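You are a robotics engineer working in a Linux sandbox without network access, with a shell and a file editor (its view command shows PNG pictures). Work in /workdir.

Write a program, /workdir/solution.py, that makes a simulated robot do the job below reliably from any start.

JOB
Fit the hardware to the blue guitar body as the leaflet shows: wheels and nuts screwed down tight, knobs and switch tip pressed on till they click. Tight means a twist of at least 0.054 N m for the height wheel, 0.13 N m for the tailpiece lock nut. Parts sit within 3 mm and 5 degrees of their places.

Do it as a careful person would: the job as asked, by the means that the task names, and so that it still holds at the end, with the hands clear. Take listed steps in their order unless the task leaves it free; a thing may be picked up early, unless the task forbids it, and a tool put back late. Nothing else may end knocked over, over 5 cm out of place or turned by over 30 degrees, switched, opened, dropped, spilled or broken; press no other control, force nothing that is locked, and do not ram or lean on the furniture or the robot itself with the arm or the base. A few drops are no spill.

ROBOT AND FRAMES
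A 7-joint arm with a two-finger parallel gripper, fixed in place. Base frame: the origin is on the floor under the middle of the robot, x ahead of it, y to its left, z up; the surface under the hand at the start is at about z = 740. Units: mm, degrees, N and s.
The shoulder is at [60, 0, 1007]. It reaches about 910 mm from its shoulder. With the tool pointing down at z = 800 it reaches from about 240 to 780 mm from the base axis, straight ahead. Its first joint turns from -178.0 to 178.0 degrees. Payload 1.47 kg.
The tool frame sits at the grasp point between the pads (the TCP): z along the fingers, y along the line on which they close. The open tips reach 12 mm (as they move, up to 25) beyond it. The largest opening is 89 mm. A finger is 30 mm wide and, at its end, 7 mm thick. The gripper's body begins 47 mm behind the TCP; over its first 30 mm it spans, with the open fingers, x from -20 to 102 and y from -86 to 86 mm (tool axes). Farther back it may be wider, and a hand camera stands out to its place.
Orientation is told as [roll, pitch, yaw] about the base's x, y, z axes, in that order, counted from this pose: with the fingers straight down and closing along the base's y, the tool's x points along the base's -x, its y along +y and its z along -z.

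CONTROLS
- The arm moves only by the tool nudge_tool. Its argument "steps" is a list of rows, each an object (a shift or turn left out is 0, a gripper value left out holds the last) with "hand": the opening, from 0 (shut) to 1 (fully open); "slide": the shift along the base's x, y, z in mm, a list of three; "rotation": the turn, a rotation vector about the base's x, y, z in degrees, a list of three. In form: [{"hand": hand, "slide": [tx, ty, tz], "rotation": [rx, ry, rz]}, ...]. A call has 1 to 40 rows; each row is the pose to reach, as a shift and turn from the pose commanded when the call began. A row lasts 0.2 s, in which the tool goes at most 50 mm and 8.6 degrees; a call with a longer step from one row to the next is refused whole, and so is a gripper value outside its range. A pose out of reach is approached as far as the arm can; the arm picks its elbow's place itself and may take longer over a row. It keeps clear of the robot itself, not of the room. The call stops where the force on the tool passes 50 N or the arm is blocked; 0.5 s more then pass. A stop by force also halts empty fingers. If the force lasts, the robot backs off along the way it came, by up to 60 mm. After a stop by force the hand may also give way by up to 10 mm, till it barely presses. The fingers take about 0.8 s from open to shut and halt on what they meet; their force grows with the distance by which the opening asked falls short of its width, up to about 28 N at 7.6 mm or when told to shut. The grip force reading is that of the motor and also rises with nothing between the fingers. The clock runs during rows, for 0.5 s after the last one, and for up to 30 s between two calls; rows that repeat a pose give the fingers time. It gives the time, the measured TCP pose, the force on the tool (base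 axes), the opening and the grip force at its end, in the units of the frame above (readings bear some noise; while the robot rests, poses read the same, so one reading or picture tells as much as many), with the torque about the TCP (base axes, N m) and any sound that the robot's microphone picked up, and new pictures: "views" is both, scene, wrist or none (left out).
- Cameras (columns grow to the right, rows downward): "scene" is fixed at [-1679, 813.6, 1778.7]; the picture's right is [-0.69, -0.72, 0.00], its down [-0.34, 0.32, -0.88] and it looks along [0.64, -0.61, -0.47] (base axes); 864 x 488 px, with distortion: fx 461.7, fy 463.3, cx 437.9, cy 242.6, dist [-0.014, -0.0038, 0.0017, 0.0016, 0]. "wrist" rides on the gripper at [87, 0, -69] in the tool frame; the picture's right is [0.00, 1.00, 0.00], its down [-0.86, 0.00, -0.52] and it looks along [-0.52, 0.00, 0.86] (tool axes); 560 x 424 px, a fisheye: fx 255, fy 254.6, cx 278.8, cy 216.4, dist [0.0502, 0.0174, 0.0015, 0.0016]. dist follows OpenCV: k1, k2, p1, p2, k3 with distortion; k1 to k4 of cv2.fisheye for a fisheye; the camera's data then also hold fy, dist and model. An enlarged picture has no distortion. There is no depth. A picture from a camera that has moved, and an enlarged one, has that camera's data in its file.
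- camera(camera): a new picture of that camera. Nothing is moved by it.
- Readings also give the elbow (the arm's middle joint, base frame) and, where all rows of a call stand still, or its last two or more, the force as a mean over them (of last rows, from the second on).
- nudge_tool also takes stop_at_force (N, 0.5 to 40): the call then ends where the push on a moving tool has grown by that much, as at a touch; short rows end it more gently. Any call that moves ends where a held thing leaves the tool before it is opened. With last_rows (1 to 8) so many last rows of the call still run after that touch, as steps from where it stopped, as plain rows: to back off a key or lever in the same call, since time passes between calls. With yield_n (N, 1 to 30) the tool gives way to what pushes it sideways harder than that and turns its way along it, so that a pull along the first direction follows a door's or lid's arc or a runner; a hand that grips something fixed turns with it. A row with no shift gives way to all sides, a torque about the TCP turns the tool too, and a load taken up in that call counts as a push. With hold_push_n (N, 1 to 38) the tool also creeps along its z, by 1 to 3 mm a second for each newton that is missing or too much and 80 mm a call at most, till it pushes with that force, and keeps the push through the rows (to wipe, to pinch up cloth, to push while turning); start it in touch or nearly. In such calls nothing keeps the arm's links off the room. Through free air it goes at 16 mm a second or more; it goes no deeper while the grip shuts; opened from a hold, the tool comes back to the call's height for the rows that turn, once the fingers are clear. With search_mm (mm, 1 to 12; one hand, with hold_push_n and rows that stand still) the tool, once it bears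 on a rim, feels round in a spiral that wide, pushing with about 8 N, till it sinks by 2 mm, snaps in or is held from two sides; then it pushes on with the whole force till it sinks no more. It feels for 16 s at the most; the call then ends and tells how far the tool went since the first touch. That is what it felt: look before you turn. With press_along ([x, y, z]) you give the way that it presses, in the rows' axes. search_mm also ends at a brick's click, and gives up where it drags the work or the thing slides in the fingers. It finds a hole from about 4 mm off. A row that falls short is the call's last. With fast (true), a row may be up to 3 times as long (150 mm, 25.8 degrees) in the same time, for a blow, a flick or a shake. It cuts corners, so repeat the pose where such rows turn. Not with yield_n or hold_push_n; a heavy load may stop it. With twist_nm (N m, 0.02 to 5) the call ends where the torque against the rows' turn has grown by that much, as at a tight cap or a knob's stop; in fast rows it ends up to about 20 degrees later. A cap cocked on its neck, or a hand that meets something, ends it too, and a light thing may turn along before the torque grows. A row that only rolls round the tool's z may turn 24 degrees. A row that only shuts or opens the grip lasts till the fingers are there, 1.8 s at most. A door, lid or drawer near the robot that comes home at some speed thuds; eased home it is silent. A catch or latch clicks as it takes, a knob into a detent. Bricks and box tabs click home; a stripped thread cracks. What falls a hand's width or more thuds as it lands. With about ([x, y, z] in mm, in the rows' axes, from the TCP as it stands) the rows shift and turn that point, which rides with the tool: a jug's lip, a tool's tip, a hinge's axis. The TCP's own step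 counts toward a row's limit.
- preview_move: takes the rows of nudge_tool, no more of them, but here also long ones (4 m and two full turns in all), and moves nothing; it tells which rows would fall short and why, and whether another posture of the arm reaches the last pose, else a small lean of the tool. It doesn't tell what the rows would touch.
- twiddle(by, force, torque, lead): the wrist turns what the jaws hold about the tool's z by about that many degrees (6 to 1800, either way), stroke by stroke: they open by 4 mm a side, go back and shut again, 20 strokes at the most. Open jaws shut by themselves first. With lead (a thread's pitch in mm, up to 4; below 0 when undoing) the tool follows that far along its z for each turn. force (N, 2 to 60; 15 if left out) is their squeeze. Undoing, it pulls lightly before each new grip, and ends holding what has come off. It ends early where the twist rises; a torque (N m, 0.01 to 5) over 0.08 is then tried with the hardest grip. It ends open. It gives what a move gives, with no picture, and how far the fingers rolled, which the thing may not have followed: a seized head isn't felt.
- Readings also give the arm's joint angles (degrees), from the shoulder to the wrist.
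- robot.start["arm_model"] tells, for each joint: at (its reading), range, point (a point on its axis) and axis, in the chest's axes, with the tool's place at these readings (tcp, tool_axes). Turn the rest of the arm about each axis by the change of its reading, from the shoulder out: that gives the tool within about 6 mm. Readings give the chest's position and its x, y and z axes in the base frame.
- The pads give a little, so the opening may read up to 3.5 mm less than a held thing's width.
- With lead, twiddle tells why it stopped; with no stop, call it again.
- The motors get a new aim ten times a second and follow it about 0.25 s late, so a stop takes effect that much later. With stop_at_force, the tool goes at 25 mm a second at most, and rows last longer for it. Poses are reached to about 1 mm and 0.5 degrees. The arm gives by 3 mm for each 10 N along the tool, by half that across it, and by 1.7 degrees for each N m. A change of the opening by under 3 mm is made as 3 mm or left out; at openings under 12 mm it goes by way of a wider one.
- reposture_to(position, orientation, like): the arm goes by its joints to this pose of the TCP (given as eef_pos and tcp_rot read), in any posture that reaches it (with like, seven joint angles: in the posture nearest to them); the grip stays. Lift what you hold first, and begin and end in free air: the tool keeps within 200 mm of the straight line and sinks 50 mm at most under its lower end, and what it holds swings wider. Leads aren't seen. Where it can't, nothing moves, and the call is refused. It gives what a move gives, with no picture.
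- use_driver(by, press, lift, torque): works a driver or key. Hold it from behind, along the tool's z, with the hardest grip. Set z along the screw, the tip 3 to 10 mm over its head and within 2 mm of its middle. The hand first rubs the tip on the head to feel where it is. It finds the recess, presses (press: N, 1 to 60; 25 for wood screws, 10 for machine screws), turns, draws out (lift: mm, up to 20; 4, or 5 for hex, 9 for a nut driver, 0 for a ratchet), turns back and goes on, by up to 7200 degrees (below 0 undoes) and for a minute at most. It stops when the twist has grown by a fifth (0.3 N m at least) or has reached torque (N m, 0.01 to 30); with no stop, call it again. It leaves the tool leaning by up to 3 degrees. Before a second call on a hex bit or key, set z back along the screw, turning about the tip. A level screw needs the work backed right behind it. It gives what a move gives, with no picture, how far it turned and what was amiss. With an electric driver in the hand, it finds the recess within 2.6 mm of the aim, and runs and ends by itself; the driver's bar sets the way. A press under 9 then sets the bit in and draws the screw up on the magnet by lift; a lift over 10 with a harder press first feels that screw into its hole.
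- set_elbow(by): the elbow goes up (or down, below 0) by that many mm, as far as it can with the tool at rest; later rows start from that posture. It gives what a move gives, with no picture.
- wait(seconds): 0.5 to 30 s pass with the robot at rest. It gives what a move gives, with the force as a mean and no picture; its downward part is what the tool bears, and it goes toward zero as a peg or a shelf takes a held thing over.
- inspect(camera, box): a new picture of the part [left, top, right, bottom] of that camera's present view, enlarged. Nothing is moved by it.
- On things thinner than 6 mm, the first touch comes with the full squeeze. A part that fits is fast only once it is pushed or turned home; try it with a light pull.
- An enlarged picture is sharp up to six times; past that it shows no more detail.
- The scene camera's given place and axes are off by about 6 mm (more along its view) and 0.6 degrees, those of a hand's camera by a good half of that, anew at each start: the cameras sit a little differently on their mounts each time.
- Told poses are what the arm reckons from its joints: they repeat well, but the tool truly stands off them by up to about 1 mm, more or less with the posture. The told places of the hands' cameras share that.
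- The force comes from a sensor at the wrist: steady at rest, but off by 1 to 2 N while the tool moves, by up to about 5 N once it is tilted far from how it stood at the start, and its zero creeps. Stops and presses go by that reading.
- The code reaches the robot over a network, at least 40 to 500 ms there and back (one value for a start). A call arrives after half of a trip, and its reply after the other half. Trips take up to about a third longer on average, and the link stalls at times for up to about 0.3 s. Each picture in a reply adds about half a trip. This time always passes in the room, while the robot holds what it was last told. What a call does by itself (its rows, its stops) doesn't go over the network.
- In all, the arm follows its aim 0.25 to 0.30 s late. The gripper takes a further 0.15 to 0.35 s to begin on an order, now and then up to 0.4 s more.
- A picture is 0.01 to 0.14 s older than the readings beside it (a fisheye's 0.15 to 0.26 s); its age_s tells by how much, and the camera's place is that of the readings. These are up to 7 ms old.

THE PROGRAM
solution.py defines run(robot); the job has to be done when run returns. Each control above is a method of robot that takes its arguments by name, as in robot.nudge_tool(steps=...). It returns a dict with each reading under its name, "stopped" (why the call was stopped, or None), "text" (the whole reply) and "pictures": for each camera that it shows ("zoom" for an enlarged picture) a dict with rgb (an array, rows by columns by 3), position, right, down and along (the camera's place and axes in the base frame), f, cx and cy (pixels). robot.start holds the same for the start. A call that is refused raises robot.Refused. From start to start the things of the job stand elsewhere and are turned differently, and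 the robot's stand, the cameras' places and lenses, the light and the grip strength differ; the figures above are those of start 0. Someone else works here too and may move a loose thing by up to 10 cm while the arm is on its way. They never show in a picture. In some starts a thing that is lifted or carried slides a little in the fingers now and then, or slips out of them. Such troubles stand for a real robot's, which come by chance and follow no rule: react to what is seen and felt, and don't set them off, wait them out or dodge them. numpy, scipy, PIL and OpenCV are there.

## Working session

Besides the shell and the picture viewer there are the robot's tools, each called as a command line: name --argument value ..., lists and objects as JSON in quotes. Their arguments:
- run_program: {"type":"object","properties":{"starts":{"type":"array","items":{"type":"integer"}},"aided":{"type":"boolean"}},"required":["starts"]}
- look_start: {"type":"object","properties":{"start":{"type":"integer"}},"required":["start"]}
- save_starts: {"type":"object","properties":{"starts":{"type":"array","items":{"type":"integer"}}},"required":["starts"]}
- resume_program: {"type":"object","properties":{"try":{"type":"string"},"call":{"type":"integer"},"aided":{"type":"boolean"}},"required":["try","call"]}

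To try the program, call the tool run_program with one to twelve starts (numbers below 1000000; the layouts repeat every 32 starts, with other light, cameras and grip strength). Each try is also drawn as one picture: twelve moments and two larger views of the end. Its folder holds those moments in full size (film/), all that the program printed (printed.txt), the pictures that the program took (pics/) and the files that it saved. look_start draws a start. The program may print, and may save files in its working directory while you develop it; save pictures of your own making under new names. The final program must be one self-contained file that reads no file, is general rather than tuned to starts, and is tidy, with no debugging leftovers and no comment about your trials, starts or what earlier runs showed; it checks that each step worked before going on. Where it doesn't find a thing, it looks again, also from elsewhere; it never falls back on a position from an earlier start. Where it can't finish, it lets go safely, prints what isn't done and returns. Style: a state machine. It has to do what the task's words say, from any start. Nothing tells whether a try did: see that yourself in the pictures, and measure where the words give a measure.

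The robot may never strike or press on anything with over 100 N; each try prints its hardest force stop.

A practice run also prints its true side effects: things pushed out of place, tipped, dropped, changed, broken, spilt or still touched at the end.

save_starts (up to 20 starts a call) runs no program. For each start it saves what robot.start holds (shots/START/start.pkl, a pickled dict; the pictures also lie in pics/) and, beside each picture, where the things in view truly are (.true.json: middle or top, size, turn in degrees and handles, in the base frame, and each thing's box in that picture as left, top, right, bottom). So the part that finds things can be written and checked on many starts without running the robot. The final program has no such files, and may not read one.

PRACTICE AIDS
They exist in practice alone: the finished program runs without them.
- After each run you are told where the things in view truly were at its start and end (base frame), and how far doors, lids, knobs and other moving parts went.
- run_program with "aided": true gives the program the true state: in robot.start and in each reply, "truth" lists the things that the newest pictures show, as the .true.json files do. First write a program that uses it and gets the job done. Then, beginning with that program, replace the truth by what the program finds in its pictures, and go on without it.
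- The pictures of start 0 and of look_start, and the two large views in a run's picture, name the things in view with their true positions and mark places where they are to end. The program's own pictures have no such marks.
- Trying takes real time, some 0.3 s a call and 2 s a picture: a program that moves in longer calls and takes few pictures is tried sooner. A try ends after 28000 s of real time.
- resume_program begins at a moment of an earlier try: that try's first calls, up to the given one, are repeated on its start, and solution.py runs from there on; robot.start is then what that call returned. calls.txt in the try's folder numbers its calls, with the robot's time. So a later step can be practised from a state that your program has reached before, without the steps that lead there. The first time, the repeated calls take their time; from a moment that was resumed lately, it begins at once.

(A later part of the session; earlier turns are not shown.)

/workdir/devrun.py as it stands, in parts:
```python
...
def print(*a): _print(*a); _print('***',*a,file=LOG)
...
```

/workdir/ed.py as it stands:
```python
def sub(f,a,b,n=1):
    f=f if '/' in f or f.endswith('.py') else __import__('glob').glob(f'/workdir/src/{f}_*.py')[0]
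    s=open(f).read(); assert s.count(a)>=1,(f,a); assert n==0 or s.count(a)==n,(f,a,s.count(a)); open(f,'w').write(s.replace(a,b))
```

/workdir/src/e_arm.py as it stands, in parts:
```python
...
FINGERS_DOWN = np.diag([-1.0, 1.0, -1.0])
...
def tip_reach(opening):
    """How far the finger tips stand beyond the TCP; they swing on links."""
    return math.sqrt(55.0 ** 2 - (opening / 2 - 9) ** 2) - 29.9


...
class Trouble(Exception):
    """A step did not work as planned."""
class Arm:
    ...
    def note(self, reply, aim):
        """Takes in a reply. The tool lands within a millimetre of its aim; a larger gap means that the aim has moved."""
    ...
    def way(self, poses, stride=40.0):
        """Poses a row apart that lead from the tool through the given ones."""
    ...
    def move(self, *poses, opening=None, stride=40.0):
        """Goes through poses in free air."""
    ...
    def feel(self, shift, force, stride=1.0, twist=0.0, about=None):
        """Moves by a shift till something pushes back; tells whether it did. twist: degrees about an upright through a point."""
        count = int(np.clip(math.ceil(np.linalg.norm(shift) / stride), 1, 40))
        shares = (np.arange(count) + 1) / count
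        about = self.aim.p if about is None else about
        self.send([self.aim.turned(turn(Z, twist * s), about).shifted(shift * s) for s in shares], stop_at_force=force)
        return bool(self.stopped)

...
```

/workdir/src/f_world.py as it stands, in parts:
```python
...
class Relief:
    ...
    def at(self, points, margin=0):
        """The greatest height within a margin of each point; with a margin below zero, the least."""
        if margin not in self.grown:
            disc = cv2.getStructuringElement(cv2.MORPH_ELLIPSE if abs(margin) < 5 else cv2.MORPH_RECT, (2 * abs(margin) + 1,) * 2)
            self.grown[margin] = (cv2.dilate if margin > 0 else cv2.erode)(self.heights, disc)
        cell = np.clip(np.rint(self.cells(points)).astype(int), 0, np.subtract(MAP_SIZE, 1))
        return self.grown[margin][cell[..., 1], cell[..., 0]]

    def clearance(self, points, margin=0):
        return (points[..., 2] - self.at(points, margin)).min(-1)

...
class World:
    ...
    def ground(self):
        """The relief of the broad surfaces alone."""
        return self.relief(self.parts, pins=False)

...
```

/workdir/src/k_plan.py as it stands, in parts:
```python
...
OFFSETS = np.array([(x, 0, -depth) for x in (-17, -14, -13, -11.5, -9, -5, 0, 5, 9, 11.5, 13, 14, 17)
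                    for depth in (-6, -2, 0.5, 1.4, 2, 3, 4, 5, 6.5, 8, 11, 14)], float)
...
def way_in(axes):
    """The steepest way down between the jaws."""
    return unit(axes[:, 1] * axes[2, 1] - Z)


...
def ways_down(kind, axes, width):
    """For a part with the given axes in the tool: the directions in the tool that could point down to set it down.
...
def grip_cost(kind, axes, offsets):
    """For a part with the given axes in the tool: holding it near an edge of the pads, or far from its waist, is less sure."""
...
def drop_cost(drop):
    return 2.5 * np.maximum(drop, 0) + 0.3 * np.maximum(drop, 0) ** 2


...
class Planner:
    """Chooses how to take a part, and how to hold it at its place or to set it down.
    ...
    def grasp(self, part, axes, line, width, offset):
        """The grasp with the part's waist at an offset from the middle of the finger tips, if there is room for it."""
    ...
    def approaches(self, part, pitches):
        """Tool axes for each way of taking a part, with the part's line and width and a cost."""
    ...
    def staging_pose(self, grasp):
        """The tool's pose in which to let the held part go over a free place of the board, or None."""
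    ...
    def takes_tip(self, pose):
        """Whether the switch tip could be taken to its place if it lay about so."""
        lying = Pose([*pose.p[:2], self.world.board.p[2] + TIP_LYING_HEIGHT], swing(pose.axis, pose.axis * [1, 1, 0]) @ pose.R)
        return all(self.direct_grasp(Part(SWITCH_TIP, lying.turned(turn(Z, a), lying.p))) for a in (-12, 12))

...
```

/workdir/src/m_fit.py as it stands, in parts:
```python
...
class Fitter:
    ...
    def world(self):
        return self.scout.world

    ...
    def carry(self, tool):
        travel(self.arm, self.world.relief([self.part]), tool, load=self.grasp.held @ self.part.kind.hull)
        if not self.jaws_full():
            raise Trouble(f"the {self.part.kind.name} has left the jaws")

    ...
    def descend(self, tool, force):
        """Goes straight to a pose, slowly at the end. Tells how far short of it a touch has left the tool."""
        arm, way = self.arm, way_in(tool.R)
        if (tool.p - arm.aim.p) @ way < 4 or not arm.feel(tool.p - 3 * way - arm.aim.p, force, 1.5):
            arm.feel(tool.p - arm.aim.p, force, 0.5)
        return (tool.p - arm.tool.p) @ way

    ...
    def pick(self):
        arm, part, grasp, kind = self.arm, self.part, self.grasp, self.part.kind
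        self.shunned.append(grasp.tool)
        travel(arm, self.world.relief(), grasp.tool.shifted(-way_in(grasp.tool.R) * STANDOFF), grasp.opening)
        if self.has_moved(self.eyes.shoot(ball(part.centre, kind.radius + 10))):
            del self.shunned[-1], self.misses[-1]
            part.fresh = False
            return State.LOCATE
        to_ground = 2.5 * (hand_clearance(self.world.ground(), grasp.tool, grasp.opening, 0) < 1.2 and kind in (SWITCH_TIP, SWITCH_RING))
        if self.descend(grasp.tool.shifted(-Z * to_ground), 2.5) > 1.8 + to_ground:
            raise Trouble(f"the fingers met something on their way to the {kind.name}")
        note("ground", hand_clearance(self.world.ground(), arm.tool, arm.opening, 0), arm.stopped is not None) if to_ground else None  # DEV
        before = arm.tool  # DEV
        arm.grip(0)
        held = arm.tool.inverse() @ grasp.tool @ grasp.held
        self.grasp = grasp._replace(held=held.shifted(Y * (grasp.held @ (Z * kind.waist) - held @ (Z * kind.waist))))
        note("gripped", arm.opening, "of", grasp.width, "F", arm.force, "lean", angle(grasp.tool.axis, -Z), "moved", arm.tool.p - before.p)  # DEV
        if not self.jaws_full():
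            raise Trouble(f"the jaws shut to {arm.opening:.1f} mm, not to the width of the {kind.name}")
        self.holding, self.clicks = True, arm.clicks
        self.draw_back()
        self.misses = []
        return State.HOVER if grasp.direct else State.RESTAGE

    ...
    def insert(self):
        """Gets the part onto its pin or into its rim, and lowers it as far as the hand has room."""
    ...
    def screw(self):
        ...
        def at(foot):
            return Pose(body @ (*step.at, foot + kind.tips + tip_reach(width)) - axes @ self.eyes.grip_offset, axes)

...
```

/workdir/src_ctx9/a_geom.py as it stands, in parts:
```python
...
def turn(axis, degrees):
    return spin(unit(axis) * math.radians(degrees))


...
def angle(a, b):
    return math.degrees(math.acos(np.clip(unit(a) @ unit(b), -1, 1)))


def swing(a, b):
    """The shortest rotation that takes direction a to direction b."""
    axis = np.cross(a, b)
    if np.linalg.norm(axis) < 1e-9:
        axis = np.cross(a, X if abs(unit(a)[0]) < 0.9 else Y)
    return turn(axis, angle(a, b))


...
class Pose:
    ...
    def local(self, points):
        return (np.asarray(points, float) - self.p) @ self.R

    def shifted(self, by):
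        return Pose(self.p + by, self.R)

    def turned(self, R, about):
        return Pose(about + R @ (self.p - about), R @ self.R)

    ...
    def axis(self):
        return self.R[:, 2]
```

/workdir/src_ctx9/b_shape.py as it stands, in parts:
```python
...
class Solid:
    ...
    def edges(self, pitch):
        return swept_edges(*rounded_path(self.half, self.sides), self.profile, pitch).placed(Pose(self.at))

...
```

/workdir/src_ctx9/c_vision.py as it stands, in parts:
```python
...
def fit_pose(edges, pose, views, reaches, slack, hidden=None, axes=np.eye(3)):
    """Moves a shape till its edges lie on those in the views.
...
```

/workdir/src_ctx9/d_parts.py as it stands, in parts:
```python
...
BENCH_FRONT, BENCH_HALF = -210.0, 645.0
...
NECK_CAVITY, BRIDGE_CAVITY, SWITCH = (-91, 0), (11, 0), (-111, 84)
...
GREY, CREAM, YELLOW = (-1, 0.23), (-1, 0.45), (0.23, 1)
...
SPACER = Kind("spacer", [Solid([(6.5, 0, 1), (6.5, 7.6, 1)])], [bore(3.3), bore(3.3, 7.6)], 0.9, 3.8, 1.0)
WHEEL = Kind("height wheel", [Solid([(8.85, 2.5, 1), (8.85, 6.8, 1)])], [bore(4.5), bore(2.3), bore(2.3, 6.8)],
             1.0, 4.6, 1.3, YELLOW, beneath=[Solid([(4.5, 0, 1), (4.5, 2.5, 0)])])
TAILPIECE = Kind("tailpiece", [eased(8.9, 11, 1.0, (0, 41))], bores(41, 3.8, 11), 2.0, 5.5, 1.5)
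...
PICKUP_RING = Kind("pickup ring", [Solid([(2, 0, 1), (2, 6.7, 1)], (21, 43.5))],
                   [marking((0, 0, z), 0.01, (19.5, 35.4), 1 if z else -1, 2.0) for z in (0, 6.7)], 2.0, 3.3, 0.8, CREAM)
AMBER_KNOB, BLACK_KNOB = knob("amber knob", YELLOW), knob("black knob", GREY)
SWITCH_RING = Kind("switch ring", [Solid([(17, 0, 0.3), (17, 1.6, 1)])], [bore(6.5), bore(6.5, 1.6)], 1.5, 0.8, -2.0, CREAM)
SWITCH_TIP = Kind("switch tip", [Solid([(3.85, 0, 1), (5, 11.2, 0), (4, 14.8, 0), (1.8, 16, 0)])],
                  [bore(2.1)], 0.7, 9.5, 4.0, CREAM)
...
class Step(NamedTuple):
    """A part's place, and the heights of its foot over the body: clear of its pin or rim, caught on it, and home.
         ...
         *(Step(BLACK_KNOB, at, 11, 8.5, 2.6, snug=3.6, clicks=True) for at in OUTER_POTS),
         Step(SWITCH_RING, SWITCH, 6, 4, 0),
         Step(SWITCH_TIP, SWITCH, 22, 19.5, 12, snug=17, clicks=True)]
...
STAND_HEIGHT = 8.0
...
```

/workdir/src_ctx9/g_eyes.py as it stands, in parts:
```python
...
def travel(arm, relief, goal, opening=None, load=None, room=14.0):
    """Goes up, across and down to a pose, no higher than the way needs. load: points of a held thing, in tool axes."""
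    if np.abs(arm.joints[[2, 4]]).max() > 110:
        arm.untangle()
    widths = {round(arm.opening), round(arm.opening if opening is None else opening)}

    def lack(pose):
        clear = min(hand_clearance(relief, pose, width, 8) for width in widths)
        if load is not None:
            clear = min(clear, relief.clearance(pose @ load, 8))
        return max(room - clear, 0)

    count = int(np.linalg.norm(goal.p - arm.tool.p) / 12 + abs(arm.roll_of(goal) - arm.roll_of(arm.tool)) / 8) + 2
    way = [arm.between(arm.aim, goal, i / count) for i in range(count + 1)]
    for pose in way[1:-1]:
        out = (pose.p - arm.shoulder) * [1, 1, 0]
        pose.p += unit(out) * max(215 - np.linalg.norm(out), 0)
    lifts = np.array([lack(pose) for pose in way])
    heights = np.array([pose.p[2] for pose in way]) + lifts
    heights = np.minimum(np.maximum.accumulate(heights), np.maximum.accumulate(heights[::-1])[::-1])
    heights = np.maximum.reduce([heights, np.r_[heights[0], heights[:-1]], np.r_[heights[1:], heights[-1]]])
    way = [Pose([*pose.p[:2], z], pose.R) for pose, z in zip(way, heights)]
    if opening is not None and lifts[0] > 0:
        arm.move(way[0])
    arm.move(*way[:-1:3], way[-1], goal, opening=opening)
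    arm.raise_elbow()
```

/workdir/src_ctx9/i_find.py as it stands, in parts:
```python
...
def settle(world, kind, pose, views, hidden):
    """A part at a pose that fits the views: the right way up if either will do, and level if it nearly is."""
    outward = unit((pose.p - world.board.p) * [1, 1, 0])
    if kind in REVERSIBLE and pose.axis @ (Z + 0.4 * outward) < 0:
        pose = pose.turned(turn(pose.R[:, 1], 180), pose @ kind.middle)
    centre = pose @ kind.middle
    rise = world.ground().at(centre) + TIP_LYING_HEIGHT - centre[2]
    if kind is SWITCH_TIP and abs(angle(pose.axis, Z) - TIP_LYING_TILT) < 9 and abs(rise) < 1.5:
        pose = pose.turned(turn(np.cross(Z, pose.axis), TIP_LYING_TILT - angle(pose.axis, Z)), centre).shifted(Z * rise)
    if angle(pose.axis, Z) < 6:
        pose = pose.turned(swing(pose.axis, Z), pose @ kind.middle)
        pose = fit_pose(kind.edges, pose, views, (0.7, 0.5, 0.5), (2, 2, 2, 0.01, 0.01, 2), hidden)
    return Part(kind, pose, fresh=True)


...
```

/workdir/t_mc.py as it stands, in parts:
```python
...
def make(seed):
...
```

```bash
cd /workdir; cat > /tmp/e.py <<'P'
import sys; sys.path.insert(0,'/workdir')
from ed import sub
sub('k','for a in (-12, 12))','for a in (0, -15, 15))')
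sub('i','''    """A part at a pose that fits the views: the right way up if either will do, and level if it nearly is."""''','''    """A part at a pose that fits the views: the right way up if either will do; level, and on what bears it, if it nearly is."""''')
sub('i','''    if angle(pose.axis, Z) < 6:
        pose = pose.turned(swing(pose.axis, Z), pose @ kind.middle)
        pose = fit_pose(kind.edges, pose, views, (0.7, 0.5, 0.5), (2, 2, 2, 0.01, 0.01, 2), hidden)
''','''    up = Z * np.sign(pose.axis[2])
    if angle(pose.axis, up) < 6:
        pose = pose.turned(swing(pose.axis, up), centre)
        pose = fit_pose(kind.edges, pose, views, (0.7, 0.5, 0.5), (2, 2, 2, 0.01, 0.01, 2), hidden)
        rises = np.array([world.ground().at(centre), world.board.p[2] + STAND_HEIGHT]) - (pose @ kind.hull)[:, 2].min()
        pose = pose.shifted(Z * rises[np.abs(rises) < 1.5].sum())
''')
# deeper grips on the stands
sub('d','1.0, 4.6, 1.3, YELLOW','1.0, 4.6, 0.0, YELLOW')
sub('d','1.5, 0.8, -2.0, CREAM','1.5, 0.8, -2.8, CREAM')
sub('d','Step(SWITCH_RING, SWITCH, 6, 4, 0)','Step(SWITCH_RING, SWITCH, 6, 4.7, 0)')
sub('m','foot + kind.tips + tip_reach(width)','foot + max(kind.tips, 1.3) + tip_reach(width)')
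sub('m','''        if self.descend(grasp.tool.shifted(-Z * to_ground), 2.5) > 1.8 + to_ground:
            raise Trouble(f"the fingers met something on their way to the {kind.name}")
''','''        short = self.descend(grasp.tool.shifted(-Z * to_ground), 2.5)
        if short > 0.6 and not arm.stopped:
            arm.feel(way_in(grasp.tool.R) * short, 2.5)
        elif short > 1.8 + to_ground:
            raise Trouble(f"the fingers met something on their way to the {kind.name}")
        note("short", short, (grasp.tool.p - arm.tool.p) @ way_in(grasp.tool.R), end="")  # DEV
''')
# carrying
sub('m','''        travel(self.arm, self.world.relief([self.part]), tool, load=self.grasp.held @ self.part.kind.hull)
''','''        """Takes the held part to a pose of the tool; from near the bench's edge it goes inward first."""
        board, relief, load = self.world.board, self.world.relief([self.part]), self.grasp.held @ self.part.kind.hull
        room = board.local((self.arm.tool @ load).mean(0))[1] - BENCH_FRONT
        if room < 50:
            travel(self.arm, relief, self.arm.aim.shifted(board.R[:, 1] * (70 - room)), load=load)
        travel(self.arm, relief, tool, load=load)
''')
sub('g','''arm.move(*way[:-1:3], way[-1], goal, opening=opening)''','''arm.move(*way[:-1:3], way[-1], goal, opening=opening, stride=40 if load is None else 25)''')
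P
python3 /tmp/e.py; export OMP_NUM_THREADS=1 OPENBLAS_NUM_THREADS=1; ./py t_mc.py 123 124 v; KK='[WHEEL]' ./py t_mc.py 0 12 v; sed -n '/174/,$p' /dev/null; grep -n -B3 -A30 "height wheel" runs/030_start174/log.txt | sed -n 1,60p | cut -c1-170
```

```text
Counter({'FAIL': 1})
123 L0 switch tip side gap-0.7 [ 455. -112.] T89 r541: FAIL 2s
Counter({'2-0': 5, '2-2-2-2-2-LOOP': 3, '2-2-0': 2, '0': 2})
0 L13 height wheel down gap0.0 [ 105. -184.] T180 r363: |2 pick0 cz-0.0 w18/27 off[11.5 -1.4] put36 T144 drop-0.0 |2 pick0 cz-0.0 w18/27 off[11.5 -1.4] put36 T144 drop-0.0 |2 pick0 cz-0.0 w18/27 off[11.5 -1.4] put36 T144 drop-0.0 |2 pick0 cz-0.0 w18/27 off[11.5 -1.4] put36 T144 drop-0.0 |2 pick0 cz-0.0 w18/27 off[11.5 -1.4] put36 T144 drop-0.0 LOOP 3s
1 L7 height wheel side gap8.0 [ 134. -192.] T90 r297: |2 pick0 cz0.0 w7/14 off[ 5.  -6.5] put6 T84 drop-0.0 |2 pick0 cz0.0 w18/27 off[-13.   -6.5] put60 T30 drop0.4 D0 2s
2 L13 height wheel up gap0.0 [299. 184.] T0 r776: |2 pick20 cz0.0 w18/23 off[13. -3.] put12 T8 drop0.0 D0 1s
3 L12 height wheel up gap0.0 [295. 184.] T0 r666: D0 0s
4 L11 height wheel lean gap-0.6 [ 339. -181.] T47 r449: |2 pick0 cz0.0 w18/27 off[11.5 -5. ] put30 T17 drop1.6 D0 1s
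5 L10 height wheel lean gap-0.6 [224. 181.] T36 r636: |2 pick20 cz0.0 w18/27 off[-13.  -4.] put48 T8 drop0.5 D0 1s
6 L7 height wheel side gap0.0 [ 184. -184.] T90 r332: |2 pick0 cz-0.0 w7/18 off[ 9.  -6.5] put6 T84 drop-0.0 |2 pick0 cz0.0 w18/27 off[-13.   -6.5] put60 T30 drop0.4 D0 2s
7 L15 height wheel down gap8.0 [ 289. -192.] T180 r469: |2 pick0 cz-0.0 w18/27 off[11.5 -1.4] put36 T144 drop-0.0 |2 pick0 cz-0.0 w18/27 off[11.5 -1.4] put36 T144 drop-0.0 |2 pick0 cz-0.0 w18/27 off[11.5 -1.4] put36 T144 drop-0.0 |2 pick0 cz-0.0 w18/27 off[11.5 -1.4] put36 T144 drop-0.0 |2 pick0 cz-0.0 w18/27 off[11.5 -1.4] put36 T144 drop-0.0 LOOP 3s
8 L11 height wheel down gap1.0 [ 193. -185.] T180 r321: |2 pick0 cz0.0 w18/23 off[11.5 -1.4] put36 T144 drop-0.0 |2 pick0 cz0.0 w18/27 off[11.5 -1.4] put36 T144 drop-0.0 |2 pick0 cz0.0 w18/27 off[11.5 -1.4] put36 T144 drop-0.0 |2 pick0 cz0.0 w18/27 off[11.5 -1.4] put36 T144 drop-0.0 |2 pick0 cz0.0 w18/27 off[11.5 -1.4] put36 T144 drop-0.0 LOOP 3s
9 L6 height wheel lean gap-0.6 [ 246. -180.] T49 r413: |2 pick50 cz0.0 w18/27 off[-9. -2.] put0 T1 drop-0.0 D0 1s
10 L12 height wheel lean gap-0.6 [302. 180.] T45 r667: |2 pick0 cz0.0 w18/27 off[11.5 -5. ] put30 T15 drop1.7 D0 0s
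11 L2 height wheel up gap1.0 [ 245. -185.] T0 r447: D0 0s
36-[214 645s] CHECK spacer
37-  check 0.59 3  seat [0.22 0.05 0.38] 1.09 0
38-  plan [ 273.2 -125.5   11.2] T0 true [ 0.5 -0.9  0.3] 0
39:[227 666s] PICK height wheel
40-  before grasp [ 0.22 -0.11 -0.  ] 0.71 103.00
41-  gripped 18.00 of 17.70 F [ 0.2 -0.5 -0.1] lean 0.00 moved [ 0.   0.  -0.1]
42:[233 684s] HOVER height wheel
43-  in hand [-0.06  0.27 -0.  ] 0.75 free [-0.06  0.29 -0.07] 0.93 true [-0.4  0.2  1.1] 3
44-  place [-0.02 -0.11 -0.  ] 0.88 60.50
45-  poke (0, 0) off [-0.09  0.09]  touch 15.65 [-0.2 -0.2 -0.3]  
46-  lowered 2.55 room 16.00 [-0.7 -0.4  0. ]
47:[239 699s] SCREW height wheel
48-  twiddle 3.00 2.50 None 1060.00 155.10
49-  twiddle 1.13 0.44 the twist at the wrist rose to the torque asked for 327.00 127.90
50-  yaw (-80.0, 797.0)  pull [np.float64(0.01)] 0.01 [np.float64(0.23), np.float64(0.15), np.float64(0.1), np.float64(0.03)] 0.00
51:  yaw (-80.0, 797.0)[254 814s] CHECK height wheel
52-  check 0.61 3  seat [ 0.26 -0.41 -0.13] 0.34 0
53-  plan [ 328.3 -125.4   10.9] T0 true [ 0.5 -0.7  0.6] 0
54:[270 839s] PICK height wheel
55-  before grasp [0.08 0.34 0.  ] 0.69 103.00
56-  gripped 16.70 of 17.70 F [-0.1 -0.2  0. ] lean 0.00 moved [ 0.   0.  -0.1]
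57:[277 857s] HOVER height wheel
58-  in hand [-6.1  -0.17  0.  ] 0.12 free [-6.21 -0.28  0.01] 0.00 true [-72.  -17.1 -34.8] 0
59:[279 860s] RESTAGE height wheel
60-  set down short 0.41 lean 0.00 T 0.32 [269.96 -15.25  26.18]
61-  plan [273.3 -19.8   2.9] T180 true [ 0.8 -0.7  0.7] 180
62:[294 888s] SHOVE height wheel
63-  plan [280.2 -16.5   3.1] T179 true [ 0.6 -0.8  0.5] 180
64:[307 920s] SHOVE height wheel
65-  plan [281.  -16.    2.8] T179 true [ 0.  -0.1  0.8] 180
66:[319 948s] SHOVE height wheel
67-  plan [286.9 -12.1   2.9] T180 true [ 0.2 -0.2  0.7] 180
68:[331 975s] SHOVE height wheel
69-  plan [286.9   2.4   3.3] T177 true [ 0.6 -1.2  0.3] 180
70:[346 1010s] SHOVE height wheel
71-  plan [287.8   2.6   2.8] T178 true [ 0.5 -0.2  0.8] 180
72:[358 1041s] SHOVE height wheel
73-  plan [280.4  18.3   2.8] T177 true [ 0.8 -0.7  0.8] 180
74:[370 1070s] SHOVE height wheel
75-  plan [306.9  17.6   3. ] T176 true [ 0.5 -1.1  0.6] 180
76:[382 1102s] SHOVE height wheel
77-  plan [306.9  17.5   3.3] T178 true [ 0.6 -1.2  0.3] 180
78:*** Trouble in PLAN: there is no room to take the height wheel
79:[395 1135s] RECOVER height wheel
80-  plan [306.6  17.6   3.6] T178 true [ 0.5 -1.4  0. ] 180
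81:[401 1147s] SHOVE height wheel
82-  plan [306.9  17.7   3. ] T178 true [ 0.4 -1.2  0.6] 180
83:*** Trouble in PLAN: there is no room to take the height wheel
84:[414 1181s] RECOVER height wheel
85-  plan [307.   17.6   3.2] T178 true [ 0.5 -1.1  0.3] 180
86:*** Trouble in PLAN: there is no room to take the height wheel
87:[420 1192s] RECOVER height wheel
88-  plan [306.8  17.4   3.4] T178 true [ 0.7 -1.2  0.2] 180
89:[426 1202s] GIVE_UP height wheel
90:*** Not done: the height wheel at (55, -37) on the body
91-*** Not done: the tailpiece at (99, 0) on the body
92-*** Not done: the bridge at (55, 0) on the body
93-*** Not done: the lock nut at (99, 41) on the body
94-*** Not done: the lock nut at (99, -41) on the body
95-*** Not done: the black humbucker at (11, 0) on the body
```

```bash
cd /workdir; cat > /tmp/e.py <<'P'
import sys; sys.path.insert(0,'/workdir')
from ed import sub
sub('k','''for depth in (-6, -2, 0.5, 1.4, 2, 3, 4, 5, 6.5, 8, 11, 14)], float)''','''for depth in (-6, -2, 0.5, 1.4, 2, 3, 4, 5, 6.5, 8, 11, 14)] + [(-14.7, 0, -1.5), (14.7, 0, -1.5)])''')
sub('k','100 * (tilt > 168 - tipping)','250 * (tilt > 168 - tipping)')
sub('k','0.0 if part.kind is SWITCH_TIP else 0.5','0.0 if part.kind in LOW_KINDS else 0.5')
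sub('m','kind in (SWITCH_TIP, SWITCH_RING))','kind in LOW_KINDS)')
sub('d','''# Kinds of the same shape, and the kinds that are the same either way up.''','''# Kinds of the same shape; kinds that are the same either way up; kinds that may lie so low that the fingers go to the ground.''')
sub('d','''REVERSIBLE = [SPACER, TAILPIECE, PICKUP_RING, SWITCH_RING]
''','''REVERSIBLE = [SPACER, TAILPIECE, PICKUP_RING, SWITCH_RING]
LOW_KINDS = [WHEEL, SWITCH_RING, SWITCH_TIP]
''')
P
python3 /tmp/e.py; export OMP_NUM_THREADS=1 OPENBLAS_NUM_THREADS=1; KK='[WHEEL]' ./py t_mc.py 0 12 v | grep down;  cat > t_x.py <<'P'
from t_mc import *
n,w,arm,eyes,k,st,p,mode,gap=make(123)
P=Planner(arm,eyes,w,p,st,[],1); print(w.board.R.T@p.pose.axis)
for axes,line,width,cost in P.approaches(p,range(-60,61,10)):
    held=axes.T@swing(line,axes[:,1])@p.pose.R; gc=grip_cost(k,held,OFFSETS)
    for off in OFFSETS[gc<np.inf]:
        g=P.grasp(p,axes,line,width,off)
        if g: print(round(angle(axes[:,2],-Z)),width,off,held[:,2],[a.round(1) for a in ways_down(k,held,width)],bool(P.staging_pose(g))); break
P
./py t_x.py
```

```text
0 L13 height wheel down gap0.0 [ 105. -184.] T180 r363: |2 pick0 cz-0.0 w18/27 off[ 9. -2.] put30 T150 drop-0.0 |2 pick40 cz0.0 w18/27 off[14.7 -1.5] put42 T98 drop13.4 |2 pick0 cz0.0 w18/27 off[-13.   -6.5] put60 T30 drop0.4 D0 2s
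7 L15 height wheel down gap8.0 [ 289. -192.] T180 r469: |2 pick0 cz-0.0 w18/23 off[ 9. -2.] put30 T150 drop-0.0 |2 pick0 cz-0.0 w18/27 off[11.5 -2. ] put36 T144 drop0.3 |2 pick0 cz-0.0 w18/27 off[11.5 -2. ] put36 T144 drop0.3 |2 pick0 cz-0.0 w18/27 off[ 9. -2.] put30 T150 drop-0.0 |2 pick0 cz-0.0 w18/27 off[11.5 -2. ] put36 T144 drop0.3 LOOP 3s
8 L11 height wheel down gap1.0 [ 193. -185.] T180 r321: |2 pick0 cz0.0 w18/23 off[11.5 -2. ] put36 T144 drop0.3 |2 pick0 cz0.0 w18/27 off[11.5 -2. ] put36 T144 drop0.3 |2 pick0 cz0.0 w18/27 off[ 9. -2.] put30 T150 drop-0.0 |2 pick0 cz-0.0 w18/27 off[11.5 -2. ] put36 T144 drop0.3 |2 pick0 cz0.0 w18/27 off[11.5 -2. ] put36 T144 drop0.3 LOOP 3s
[-0.36  0.93  0.02]
```

```bash
cd /workdir; export OMP_NUM_THREADS=1 OPENBLAS_NUM_THREADS=1; cat > t_x.py <<'P'
from t_mc import *
k=WHEEL
for pitch in (20,30,40,50):
    axes=turn(Y,pitch)@FINGERS_DOWN; R=turn(Y,180); held=axes.T@R
    downs,dc,oh=ways_down(k,held,17.7)
    offs=np.array([(s*x,0,-d) for s in (1,-1) for x in np.arange(11,17,.25) for d in np.arange(-1,4,.25)])
    low=2.2-offs@axes[2]-np.abs(axes[2,:2])@(16,11); gc=grip_cost(k,held,offs)
    c=dc[:,None]+drop_cost(oh[:,None]-downs@offs.T)
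    ok=np.flatnonzero((low>0)&(gc<np.inf))
    for i in ok[np.argsort(gc[ok]+c.min(0)[ok])][:3]:
        j=c[:,i].argmin(); print(pitch,offs[i],'low',low[i].round(2),'grip',gc[i].round(),'put',c[j,i].round(),'lean',round(angle(downs[j],Z)),'T',round(angle(downs[j],-held[:,2])),'drop',(oh[j]-downs[j]@offs[i]).round(1))
n,w,arm,eyes,k,st,p,mode,gap=make(123)
print(w.board.local(p.pose@k.hull).min(0), w.board.local(p.pose@(Z*k.waist)))
P
./py t_x.py
```

```text
20 [-13.75   0.    -1.5 ] low 0.02 grip 48.0 put 406.0 lean 6 T 154 drop -0.5
20 [-13.25   0.    -1.25] low 0.08 grip 53.0 put 406.0 lean 6 T 154 drop -0.8
20 [-13.5    0.    -1.25] low 0.17 grip 53.0 put 406.0 lean 6 T 154 drop -0.8
30 [-14.25   0.    -1.5 ] low 0.03 grip 53.0 put 397.0 lean 12 T 138 drop 0.9
30 [-14.     0.    -1.25] low 0.12 grip 62.0 put 396.0 lean 12 T 138 drop 0.6
30 [-14.25   0.    -1.25] low 0.24 grip 62.0 put 397.0 lean 12 T 138 drop 0.7
40 [-14.5   0.   -1.5] low 0.09 grip 60.0 put 387.0 lean 12 T 128 drop 0.2
40 [-14.75   0.    -1.5 ] low 0.25 grip 62.0 put 387.0 lean 12 T 128 drop 0.3
40 [-14.75   0.    -1.75] low 0.06 grip 62.0 put 388.0 lean 12 T 128 drop 0.5
50 [-14.75   0.    -1.75] low 0.12 grip 62.0 put 203.0 lean 36 T 94 drop 13.5
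50 [-15.     0.    -1.75] low 0.31 grip 62.0 put 205.0 lean 36 T 94 drop 13.7
50 [-15.   0.  -2.] low 0.15 grip 60.0 put 207.0 lean 36 T 94 drop 13.9
[ 449.13 -120.72  -13.  ] [ 454.79 -110.47   -8.04]
```

```bash
cd /workdir; cat > /tmp/e.py <<'P'
import sys; sys.path.insert(0,'/workdir')
from ed import sub
sub('k','[(-14.7, 0, -1.5), (14.7, 0, -1.5)]','[(-15.1, 0, -2.1), (15.1, 0, -2.1)]')
sub('k','self.relief.clearance(pinched @ part.kind.edges.point) < -4','self.relief.clearance(pinched @ part.kind.edges.point, 2 * self.margin - 2) < -4')
P
python3 /tmp/e.py; export OMP_NUM_THREADS=1 OPENBLAS_NUM_THREADS=1; KK='[WHEEL]' ./py t_mc.py 0 12 v | grep down; ./py t_mc.py 123 124 v; ./py t_plan.py | cut -c1-220; sed -n 280,296p runs/030_start174/calls.txt | cut -c1-150; cat p_m1.py | head -30; ls -la runs/030_start174
```

```text
0 L13 height wheel down gap0.0 [ 105. -184.] T180 r363: |2 pick0 cz-0.0 w18/27 off[ 9. -2.] put30 T150 drop-0.0 |2 pick60 cz0.0 w18/27 off[-15.1  -2.1] put24 T96 drop6.3 |2 pick10 cz0.0 w18/27 off[11.5 -4. ] put36 T44 drop1.3 D0 2s
7 L15 height wheel down gap8.0 [ 289. -192.] T180 r469: |2 pick60 cz-0.0 w18/27 off[-15.1  -2.1] put24 T96 drop6.3 |2 pick10 cz0.0 w18/27 off[11.5 -4. ] put36 T44 drop1.3 D0 1s
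8 L11 height wheel down gap1.0 [ 193. -185.] T180 r321: |2 pick0 cz0.0 w18/23 off[11.5 -2. ] put36 T144 drop0.3 |2 pick60 cz0.0 w18/27 off[-15.1  -2.1] put24 T96 drop6.3 |2 pick60 cz0.0 w18/27 off[-9. -5.] put0 T30 drop0.0 D0 2s
Counter({'5-0': 1})
123 L0 switch tip side gap-0.7 [ 455. -112.] T89 r541: |5 pick0 cz0.0 w16/29 off[-13.  -4.] put0 T90 drop0.0 D0 2s
0 tailpiece T0 r627 SHOVE[-19.68  22.64   0.  ] lean0 1s
0 black knob T90 r672 | pick10 cz-0.0 w14/20 off[-0.  -6.5] put6 T84 drop-0.0 | pick10 cz0.0 w25/34 off[-9.  -6.5] put60 T20 drop0.0 DIRECT lean0 off[ 0.  -3.5] 1s
0 switch tip T89 r639 | pick1 cz-0.0 w16/24 off[-13.  -4.] put0 T90 drop0.0 DIRECT lean55 off[-13.  -4.] 1s
1 bridge T0 r620 | pick0 cz-0.0 w86/89 off[-9. -4.] put0 T0 drop-0.0 DIRECT lean0 off[-0.  -3.7] 0s
1 lock nut T42 r420 | pick0 cz0.0 w17/26 off[ 9. -5.] put24 T18 drop1.0 DIRECT lean0 off[ 0.  -2.6] 0s
1 lock nut T0 r764 | pick20 cz0.0 w17/26 off[-11.5  -2. ] put12 T8 drop0.0 DIRECT lean0 off[-0.  -2.6] 0s
1 gold humbucker T0 r788 | pick20 cz0.0 w38/47 off[ 5. -5.] put18 T2 drop0.0 DIRECT lean0 off[0. 2.] 0s
1 black knob T0 r761 | pick20 cz0.0 w25/34 off[-9. -3.] put12 T8 drop0.0 DIRECT lean0 off[ 0.  -3.5] 0s
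1 switch tip T89 r524 | pick0 cz0.0 w10/15 off[ 9. -4.] put0 T89 drop-0.0 DIRECT lean55 off[-13.  -4.] 1s
2 tailpiece T0 r792 | pick30 cz-0.0 w18/27 off[-11.5  -3. ] put24 T6 drop0.0 DIRECT lean0 off[-0. -4.] 0s
2 lock nut T0 r775 | pick20 cz0.0 w17/26 off[-9. -2.] put12 T8 drop0.0 DIRECT lean0 off[-0.  -2.6] 0s
2 gold humbucker T16 r639 | pick2 cz-0.0 w38/47 off[ 0.  -6.5] put12 T4 drop0.0 DIRECT lean0 off[0. 2.] 0s
2 amber knob T0 r774 | pick20 cz0.0 w25/34 off[-9. -3.] put12 T8 drop0.0 DIRECT lean0 off[ 0.  -3.5] 0s
2 amber knob T0 r747 | pick20 cz0.0 w25/34 off[-9. -3.] put12 T8 drop0.0 DIRECT lean0 off[-0.  -3.5] 0s
2 switch tip T89 r585 DIRECT lean55 off[-13.  -4.] 0s
3 lock nut T90 r347 | pick0 cz-0.0 w11/21 off[11.5 -5. ] put6 T84 drop-0.0 | pick0 cz0.0 w17/26 off[-11.5  -6.5] put60 T30 drop0.0 DIRECT lean0 off[-0.  -2.6] 1s
3 amber knob T43 r293 | pick10 cz-0.2 w25/34 off[11.5 -5. ] put30 T12 drop0.0 DIRECT lean0 off[ 0.  -3.5] 1s
3 switch tip T88 r571 | pick0 cz0.0 w16/28 off[-15.1  -2.1] put0 T90 drop0.0 DIRECT lean50 off[-13.4  -3.6] 1s
4 lock nut T0 r747 | pick30 cz0.0 w17/26 off[-13.  -3.] put24 T6 drop0.0 DIRECT lean0 off[-0.  -2.6] 0s
4 gold humbucker T0 r718 | pick10 cz-0.0 w38/47 off[ 0.  -6.5] put6 T4 drop0.0 DIRECT lean0 off[0. 2.] 0s
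4 amber knob T39 r476 | pick10 cz0.0 w25/34 off[ 5. -5.] put18 T11 drop0.0 DIRECT lean0 off[-0.  -3.5] 0s
4 amber knob T0 r716 | pick20 cz0.0 w25/34 off[-9. -2.] put12 T8 drop0.0 DIRECT lean0 off[ 0.  -3.5] 1s
4 switch tip T89 r600 | pick0 cz0.0 w10/19 off[ 0. -4.] put0 T89 drop-0.0 DIRECT lean55 off[-13.  -4.] 2s
5 bridge T0 r340 | pick0 cz0.0 w86/89 off[ 5. -3.] put0 T0 drop-0.0 DIRECT lean0 off[ 0.  -3.7] 1s
5 gold humbucker T0 r723 | pick10 cz0.0 w38/47 off[ 0.  -6.5] put6 T4 drop0.0 DIRECT lean0 off[-0.  2.] 0s
5 amber knob T46 r280 | pick21 cz-0.4 w25/34 off[ 9. -5.] put30 T12 drop0.0 DIRECT lean0 off[-0.  -3.5] 1s
5 black knob T43 r657 | pick10 cz0.0 w25/34 off[-9. -4.] put42 T11 drop0.0 DIRECT lean0 off[ 0.  -3.5] 1s
6 bridge T15 r651 | pick12 cz0.2 w13/18 off[-5. -8.] put0 T9 drop-0.0 DIRECT lean0 off[-0.  -3.7] 0s
6 lock nut T180 r380 | pick10 cz0.0 w17/22 off[-5. -2.] put60 T110 drop2.0 | pick0 cz0.0 w17/26 off[-11.5  -6.5] put60 T30 drop0.0 DIRECT lean0 off[-0.  -2.6] 1s
6 lock nut T180 r300 | pick10 cz-0.0 w17/26 off[-5. -2.] put60 T110 drop2.1 | pick0 cz0.0 w17/26 off[-11.5  -6.5] put60 T30 drop0.0 DIRECT lean0 off[ 0.  -2.6] 1s
6 switch tip T89 r728 | pick10 cz0.0 w16/24 off[-9. -3.] put0 T90 drop-0.0 DIRECT lean55 off[-13.  -4.] 1s
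7 tailpiece T13 r541 | pick10 cz0.2 w18/23 off[-5. -8.] put0 T9 drop-0.0 DIRECT lean0 off[-0. -4.] 0s
7 gold humbucker T0 r740 | pick10 cz-0.0 w38/47 off[-0.  -6.5] put6 T4 drop0.0 DIRECT lean0 off[-0.  2.] 0s
7 switch tip T89 r682 DIRECT lean55 off[-13.  -4.] 0s
8 bridge T0 r397 | pick0 cz-0.0 w86/89 off[ 5. -4.] put0 T0 drop-0.0 DIRECT lean0 off[ 0.  -3.7] 0s
8 gold humbucker T16 r758 | pick15 cz0.2 w70/79 off[-0. -5.] put18 T4 drop0.0 DIRECT lean0 off[-0.  2.] 0s
8 switch tip T89 r593 | pick0 cz0.0 w10/19 off[ 0. -4.] put0 T89 drop0.0 DIRECT lean55 off[-13.  -4.] 1s
9 bridge T90 r743 | pick10 cz-0.0 w13/26 off[-0. -3.] put6 T84 drop-0.0 | pick10 cz-0.2 w86/89 off[-9. -3.] put60 T30 drop-0.0 DIRECT lean0 off[-0.  -3.7] 1s
9 gold humbucker T0 r761 | pick20 cz-0.0 w70/79 off[ 0. -5.] put12 T8 drop0.0 DIRECT lean0 off[-0.  2.] 0s
9 amber knob T180 r664 | pick60 cz0.0 w25/34 off[-11.5  -4. ] put18 T102 drop0.0 | pick10 cz0.0 w25/34 off[ 9.  -6.5] put36 T44 drop0.0 DIRECT lean0 off[ 0.  -3.5] 1s
10 bridge T27 r555 | pick13 cz-0.2 w13/18 off[-9.  2.] put18 T6 drop0.0 DIRECT lean0 off[ 0.  -3.7] 1s
10 gold humbucker T17 r727 | pick8 cz0.1 w70/79 off[  5. -11.] put6 T9 drop0.0 DIRECT lean0 off[-0.  2.] 0s
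10 amber knob T47 r294 | pick0 cz0.0 w25/34 off[ 9. -3.] put30 T17 drop0.0 DIRECT lean0 off[ 0.  -3.5] 1s
10 black knob T89 r627 | pick1 cz-0.0 w14/20 off[ 9. -8.] put6 T84 drop-0.0 | pick10 cz0.0 w25/34 off[-9.  -6.5] put60 T20 drop0.0 DIRECT lean0 off[ 0.  -3.5] 1s
10 switch tip T89 r618 | pick0 cz0.0 w10/19 off[ 0. -4.] put0 T89 drop-0.0 DIRECT lean55 off[-13.  -4.] 2s
11 tailpiece T0 r653 SHOVE[-26.24 -14.54   0.  ] lean0 1s
11 bridge T0 r482 | pick0 cz-0.0 w86/89 off[-9. -4.] put0 T0 drop-0.0 DIRECT lean0 off[-0.  -3.7] 1s
11 switch tip T89 r586 | pick1 cz-0.0 w16/28 off[-13.  -4.] put0 T90 drop0.0 DIRECT lean50 off[-13.4  -3.6] 1s
12 black knob T0 r590 | pick20 cz0.0 w25/34 off[-11.5  -2. ] put12 T8 drop0.0 DIRECT lean0 off[-0.  -3.5] 1s
12 switch tip T89 r534 DIRECT lean50 off[-13.  -4.] 0s
13 tailpiece T0 r408 | pick60 cz-0.0 w18/23 off[-11.5   6. ] put54 T6 drop0.0 DIRECT lean0 off[-0. -4.] 1s
13 bridge T0 r755 | pick20 cz0.0 w86/89 off[-9. -2.] put12 T8 drop0.0 DIRECT lean0 off[ 0.  -3.7] 1s
13 gold humbucker T24 r832 | pick30 cz-0.0 w38/47 off[0. 6.] put48 T6 drop0.0 DIRECT lean0 off[-0.  2.] 0s
13 amber knob T0 r739 | pick10 cz0.0 w25/34 off[-5. -4.] put6 T4 drop0.0 DIRECT lean0 off[-0.  -3.5] 0s
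13 switch tip T88 r626 | pick0 cz0.0 w10/19 off[-11.5  -4. ] put0 T88 drop0.0 DIRECT lean55 off[-13.  -4.] 1s
14 bridge T20 r482 | pick18 cz0.3 w13/22 off[-5. -5.] put0 T4 drop-0.0 DIRECT lean0 off[-0.  -3.7] 0s
14 lock nut T90 r290 | pick10 cz-0.0 w11/21 off[-9.  -6.5] put6 T84 drop0.2 | pick0 cz0.0 w17/26 off[-11.5  -6.5] put60 T30 drop0.0 DIRECT lean0 off[-0.  -2.6] 2s
14 gold humbucker T34 r711 | pick7 cz-0.1 w38/47 off[ 0. -4.] put30 T3 drop0.0 DIRECT lean0 off[-0.  2.] 0s
15 tailpiece T90 r455 | pick0 cz0.0 w11/16 off[ 0.  -1.4] put6 T84 drop-0.0 TOPPLE[21.25  5.69  6.6 ] 1s
15 gold humbucker T90 r840 | pick40 cz-0.0 w26/36 off[-0. -5.] put40 T90 drop-0.0 | pick20 cz0.0 w70/79 off[-5. -5.] put60 T10 drop0.0 DIRECT lean0 off[-0.  2.] 0s
15 amber knob T47 r756 | pick20 cz0.0 w25/34 off[-11.5  -8. ] put54 T13 drop0.0 DIRECT lean0 off[-0.  -3.5] 0s
15 black knob T0 r768 | pick20 cz0.0 w25/34 off[-9. -3.] put12 T8 drop0.0 DIRECT lean0 off[-0.  -3.5] 1s
15 switch tip T89 r646 DIRECT lean55 off[-13.  -4.] 0s
280 863.9 s nudge_tool
281 864.9 s set_elbow
282 869.7 s nudge_tool
283 871.6 s nudge_tool
284 873.4 s nudge_tool
285 876.8 s nudge_tool
286 878.8 s nudge_tool
287 879.9 s set_elbow
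288 880.1 s inspect
289 882.7 s nudge_tool
290 883.7 s set_elbow
291 884.0 s inspect
292 887.1 s nudge_tool
293 888.1 s set_elbow
294 888.4 s inspect
295 896.6 s nudge_tool
296 901.3 s nudge_tool
def run(robot):
    robot=Spy(robot); startup(robot); yaw=bearing(w.body.R[:,1]); ux=yaw-90
    k,at=AMBER_KNOB,INNER_POTS[0]
    p=get(k); locate(p); h=pick(p,yaw,4); h=hover(p,h,place(at),14,yaw)
    g=Pose(place(at,12.5).p,(arm.aim@h).R)@h.inverse()
    for off in ((.7,0),(0,.7),(-.7,0),(0,-.7),(1.2,0),(0,1.2),(0,0)):
        t=g.shifted(g.R@[*off,0]); arm.move(t.shifted(Z*3),t); f0=foot(h)-[*at,0]; arm.feel(-Z*5,8,.5); print('knob',off,f0,foot(h)-[*at,0],extra()[1:])
        if off!=(0,0): arm.move(Pose([*arm.aim.p[:2],g.p[2]+2],arm.aim.R),stride=4)
    arm.feel(-Z*8,3,.5); print(foot(h),extra()); release(p,h)
    t=Pose(place(at,25+tip_reach(8)).p,hand_axes(yaw)); arm.move(t,opening=8); arm.feel(-Z*10,2,.5); print('top',w.body.local(arm.tool.p)[2]-tip_reach(8))
    press(arm.aim,14); arm.feel(-Z*6,2,.5); print('top',w.body.local(arm.tool.p)[2]-tip_reach(8)); arm.move(t.shifted(Z*20))
    at=POSTS[0]; p=get(WHEEL); locate(p); h=pick(p,yaw,0.9); h=hover(p,h,place(at),22,yaw); arm.feel(-Z*15,8); arm.feel(-Z*8,3,.5); print(foot(h))
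    arm.twiddle(by=1800,lead=0.7,force=15,torque=0.075); say('twiddle'); twist(14); release(p,h)
    # tip
    p=get(SWITCH_TIP); k=p.kind; c=p.centre; views=[]; rel=w.relief(); TAG[0]='tip'
    for a in (0,120,240): views.append(sc.look(c+heading(a)*50+Z*150,ball(c,16),rel))
    best=max((fit_pose(k.edges,Pose(c-heading(a)*8,swing(Z,heading(a))),views,(3,2,2,1,1,.5,.5),(3,3,1,10,10,20),by_hand) for a in range(0,360,20)),key=lambda q:agreement(k.edges,q,views,by_hand)[0])
    p.pose=best; print('tip',w.board.local(best.p),best.axis,agreement(k.edges,best,views,by_hand)); OVER.append((len(SHOTS)-1,k.name,best.p,best.R))
    done()
total 1820
drwxr-xr-x   4 agent agent    4096 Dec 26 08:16 .
drwxr-xr-x 103 agent agent    4096 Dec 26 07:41 ..
-rw-r--r--   1 agent agent    9274 Jan  1  1970 calls.txt
-rw-r--r--   1 agent agent   32583 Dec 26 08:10 ckpt.pkl
-rw-r--r--   1 agent agent   66422 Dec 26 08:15 data.pkl
drwxr-xr-x   2 agent agent    4096 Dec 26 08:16 film
-rw-r--r--   1 agent agent 1530101 Jan  1  1970 film.png
-rw-r--r--   1 agent agent    5108 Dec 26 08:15 log.txt
drwxr-xr-x   2 agent agent   12288 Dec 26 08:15 pics
-rw-r--r--   1 agent agent     928 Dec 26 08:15 printed.txt
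-rw-r--r--   1 agent agent  120371 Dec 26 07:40 solution.py
-rw-r--r--   1 agent agent   51040 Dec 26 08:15 trace.txt
```

```bash
cd /workdir; tail -30 runs/028_start104/solution.py; echo; tail -22 runs/022_start12/solution.py | cut -c1-200; grep -n "" runs/030_start169/log.txt | sed -n '/PICK switch ring/,$p' | head -40 | cut -c1-140; ls -la runs/030_start174/pics | head -5
```

```text
import numpy as np
def run(robot):
    s=robot.start; wheel=s['eef_pos'][2]<833; name='height wheel' if wheel else 'tailpiece lock nut'; W=17.7 if wheel else 16.7
    p0=np.array(s['eef_pos']); last=[s]
    def yaw():
        r=robot.camera(camera='wrist'); ts=[t for t in r['truth'] if t['name']==name]
        t=min(ts,key=lambda t:np.linalg.norm(np.array(t['centre'])[:2]-p0[:2])); return t['yaw'],t['foot_top_z'][0]
    def tq(n=6):
        return np.mean([robot.wait(seconds=0.5)['wrist_torque'][2] for _ in range(n)])
    def tw(tag,**k):
        r=robot.twiddle(**k); last[0]=r
        print(tag,k,'rolled',r.get('fingers rolled'),'strokes',r.get('strokes'),(r['stopped'] or '')[:60],[l for l in r['text'].splitlines() if l.startswith('heard')],'yaw',yaw(),'rot',r['tcp_rot'][2],'j7',r['joint angles'][6],'p',np.round(np.array(r['eef_pos'])-p0,1),'t',r['time'])
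        return r
    print('wheel' if wheel else 'nut',yaw(),s['joint angles'])
    r=tw('down',by=1080,lead=.6 if wheel else 1.,force=15,torque=.05); print(r['text'])
    if not wheel: tw('down',by=900,lead=1.,force=15,torque=.05)
    for _ in range(3):
        if tw('down',by=360,lead=.2 if wheel else .6,force=15,torque=.05)['stopped']: break
    tw('undo',by=-30,lead=-0.02,force=15)
    robot.nudge_tool(steps=[{'hand':(W+8)/88.9}]*4)
    print('zero',tq(10))
    r=robot.nudge_tool(steps=[{'hand':0}]*5); print('gripped',tq(),r['finger_force'],yaw()); y0=r['tcp_rot'][2]
    for k in range(22):
        r=robot.nudge_tool(steps=[{'rotation':[0,0,-1.5]},{'rotation':[0,0,-3]}]); t=tq(4)
        print(' roll %.1f now %.2f mean %.3f'%((r['tcp_rot'][2]-y0+180)%360-180,r['wrist_torque'][2],t),yaw(),r['contact_force'])
        if abs(t)>(.1 if wheel else .2): break
    robot.nudge_tool(steps=[{'hand':(W+8)/88.9}]*4); print('open',yaw())
    tw('undo',by=-40,lead=-0.02,force=28)
    for T in ([.05,.05,.07,.085,.085,.11,.14,.14,.18,.25,.35,.5] if wheel else [.08,.13,.16,.19,.19,.19,.23,.27,.33,.4,.5,.7]):
        tw('level',by=90,lead=.02,force=15,torque=T)

def run(robot):
    print(robot.start['text'][:900])
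265:[755 2442s] PICK switch ring
266:  before grasp [ 0.2   0.13 -0.  ] 0.94 220.50
267:  gripped 2.00 of 34.00 F [ 8.5 12.9 10. ] lean 0.00 moved [7.9 7.1 5. ]
268:*** Trouble in PICK: the jaws shut to 2.0 mm, not to the width of the switch ring
269:[760 2456s] RECOVER switch ring
270:  plan [388.  -96.7  15.3] T89 true [-0.5 -1.1  0.1] 90
271:[768 2473s] PICK switch ring
272:  before grasp [0.46 0.58 0.  ] 0.73 226.50
273:  gripped 31.20 of 34.00 F [0.  0.  0.1] lean 0.00 moved [ 0.  -0.1  0.1]
274:[774 2493s] RESTAGE switch ring
275:  set down short 0.24 lean 60.00 T 29.61 [338.37  -4.2   26.56]
276:  plan [336.8   1.5   1. ] T0 true [-0.6 -1.5 -0.7] 180
277:[785 2525s] PICK switch ring
278:  before grasp [ 0.21  0.22 -0.  ] 0.95 223.50
279:  gripped 0.00 of 34.00 F [0.  0.6 0.9] lean 0.00 moved [0.1 0.1 0.3]
280:*** Trouble in PICK: the jaws shut to 0.0 mm, not to the width of the switch ring
281:[790 2539s] RECOVER switch ring
282:  plan [337.9   1.6   1.4] T0 true [ 0.3 -1.4 -1.1] 180
283:[798 2555s] PICK switch ring
284:  before grasp [ 0.12  0.48 -0.  ] 0.94 225.00
285:  gripped 0.00 of 34.00 F [ 0.3  0.1 -0.2] lean 0.00 moved [-0.1  0.1  0. ]
286:*** Trouble in PICK: the jaws shut to 0.0 mm, not to the width of the switch ring
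287:[803 2570s] RECOVER switch ring
288:  plan [337.7   1.5   1.2] T0 true [-0.7 -1.5 -0.9] 180
289:[811 2585s] PICK switch ring
290:  before grasp [ 0.23  0.01 -0.  ] 0.95 223.50
291:  gripped 0.00 of 34.00 F [0.4 0.4 1.5] lean 0.00 moved [-0.2  0.2  1. ]
292:*** Trouble in PICK: the jaws shut to 0.0 mm, not to the width of the switch ring
293:[816 2602s] RECOVER switch ring
294:  plan [338.1   1.8   0.8] T0 true [ 0.1 -1.2 -0.5] 180
295:[824 2618s] PICK switch ring
296:  before grasp [ 0.31 -0.22  0.  ] 0.93 225.00
297:  gripped 0.00 of 34.00 F [0.1 0.4 1.9] lean 0.00 moved [-0.1  0.3  0.9]
298:*** Trouble in PICK: the jaws shut to 0.0 mm, not to the width of the switch ring
299:[830 2634s] RECOVER switch ring
300:  plan [338.1   1.8   1. ] T0 true [-0.9 -1.2 -0.7] 180
301:[840 2652s] PICK switch ring
302:  before grasp [ 0.02  0.35 -0.  ] 0.94 223.50
303:  gripped 0.00 of 34.00 F [ 0.  -0.2  0.4] lean 0.00 moved [-0.7  0.5  0.2]
304:*** Trouble in PICK: the jaws shut to 0.0 mm, not to the width of the switch ring
total 47484
drwxr-xr-x 2 agent agent  12288 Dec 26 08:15 .
drwxr-xr-x 4 agent agent   4096 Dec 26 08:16 ..
-rw-r--r-- 1 agent agent    276 Jan  1  1970 000_scene.json
-rw-r--r-- 1 agent agent 687718 Jan  1  1970 000_scene.png
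```

save_starts --starts '[174,133]'

```text
shots/174: start.pkl, pics/000_scene.true.json, pics/000_wrist.true.json
shots/133: start.pkl, pics/000_scene.true.json, pics/000_wrist.true.json
```

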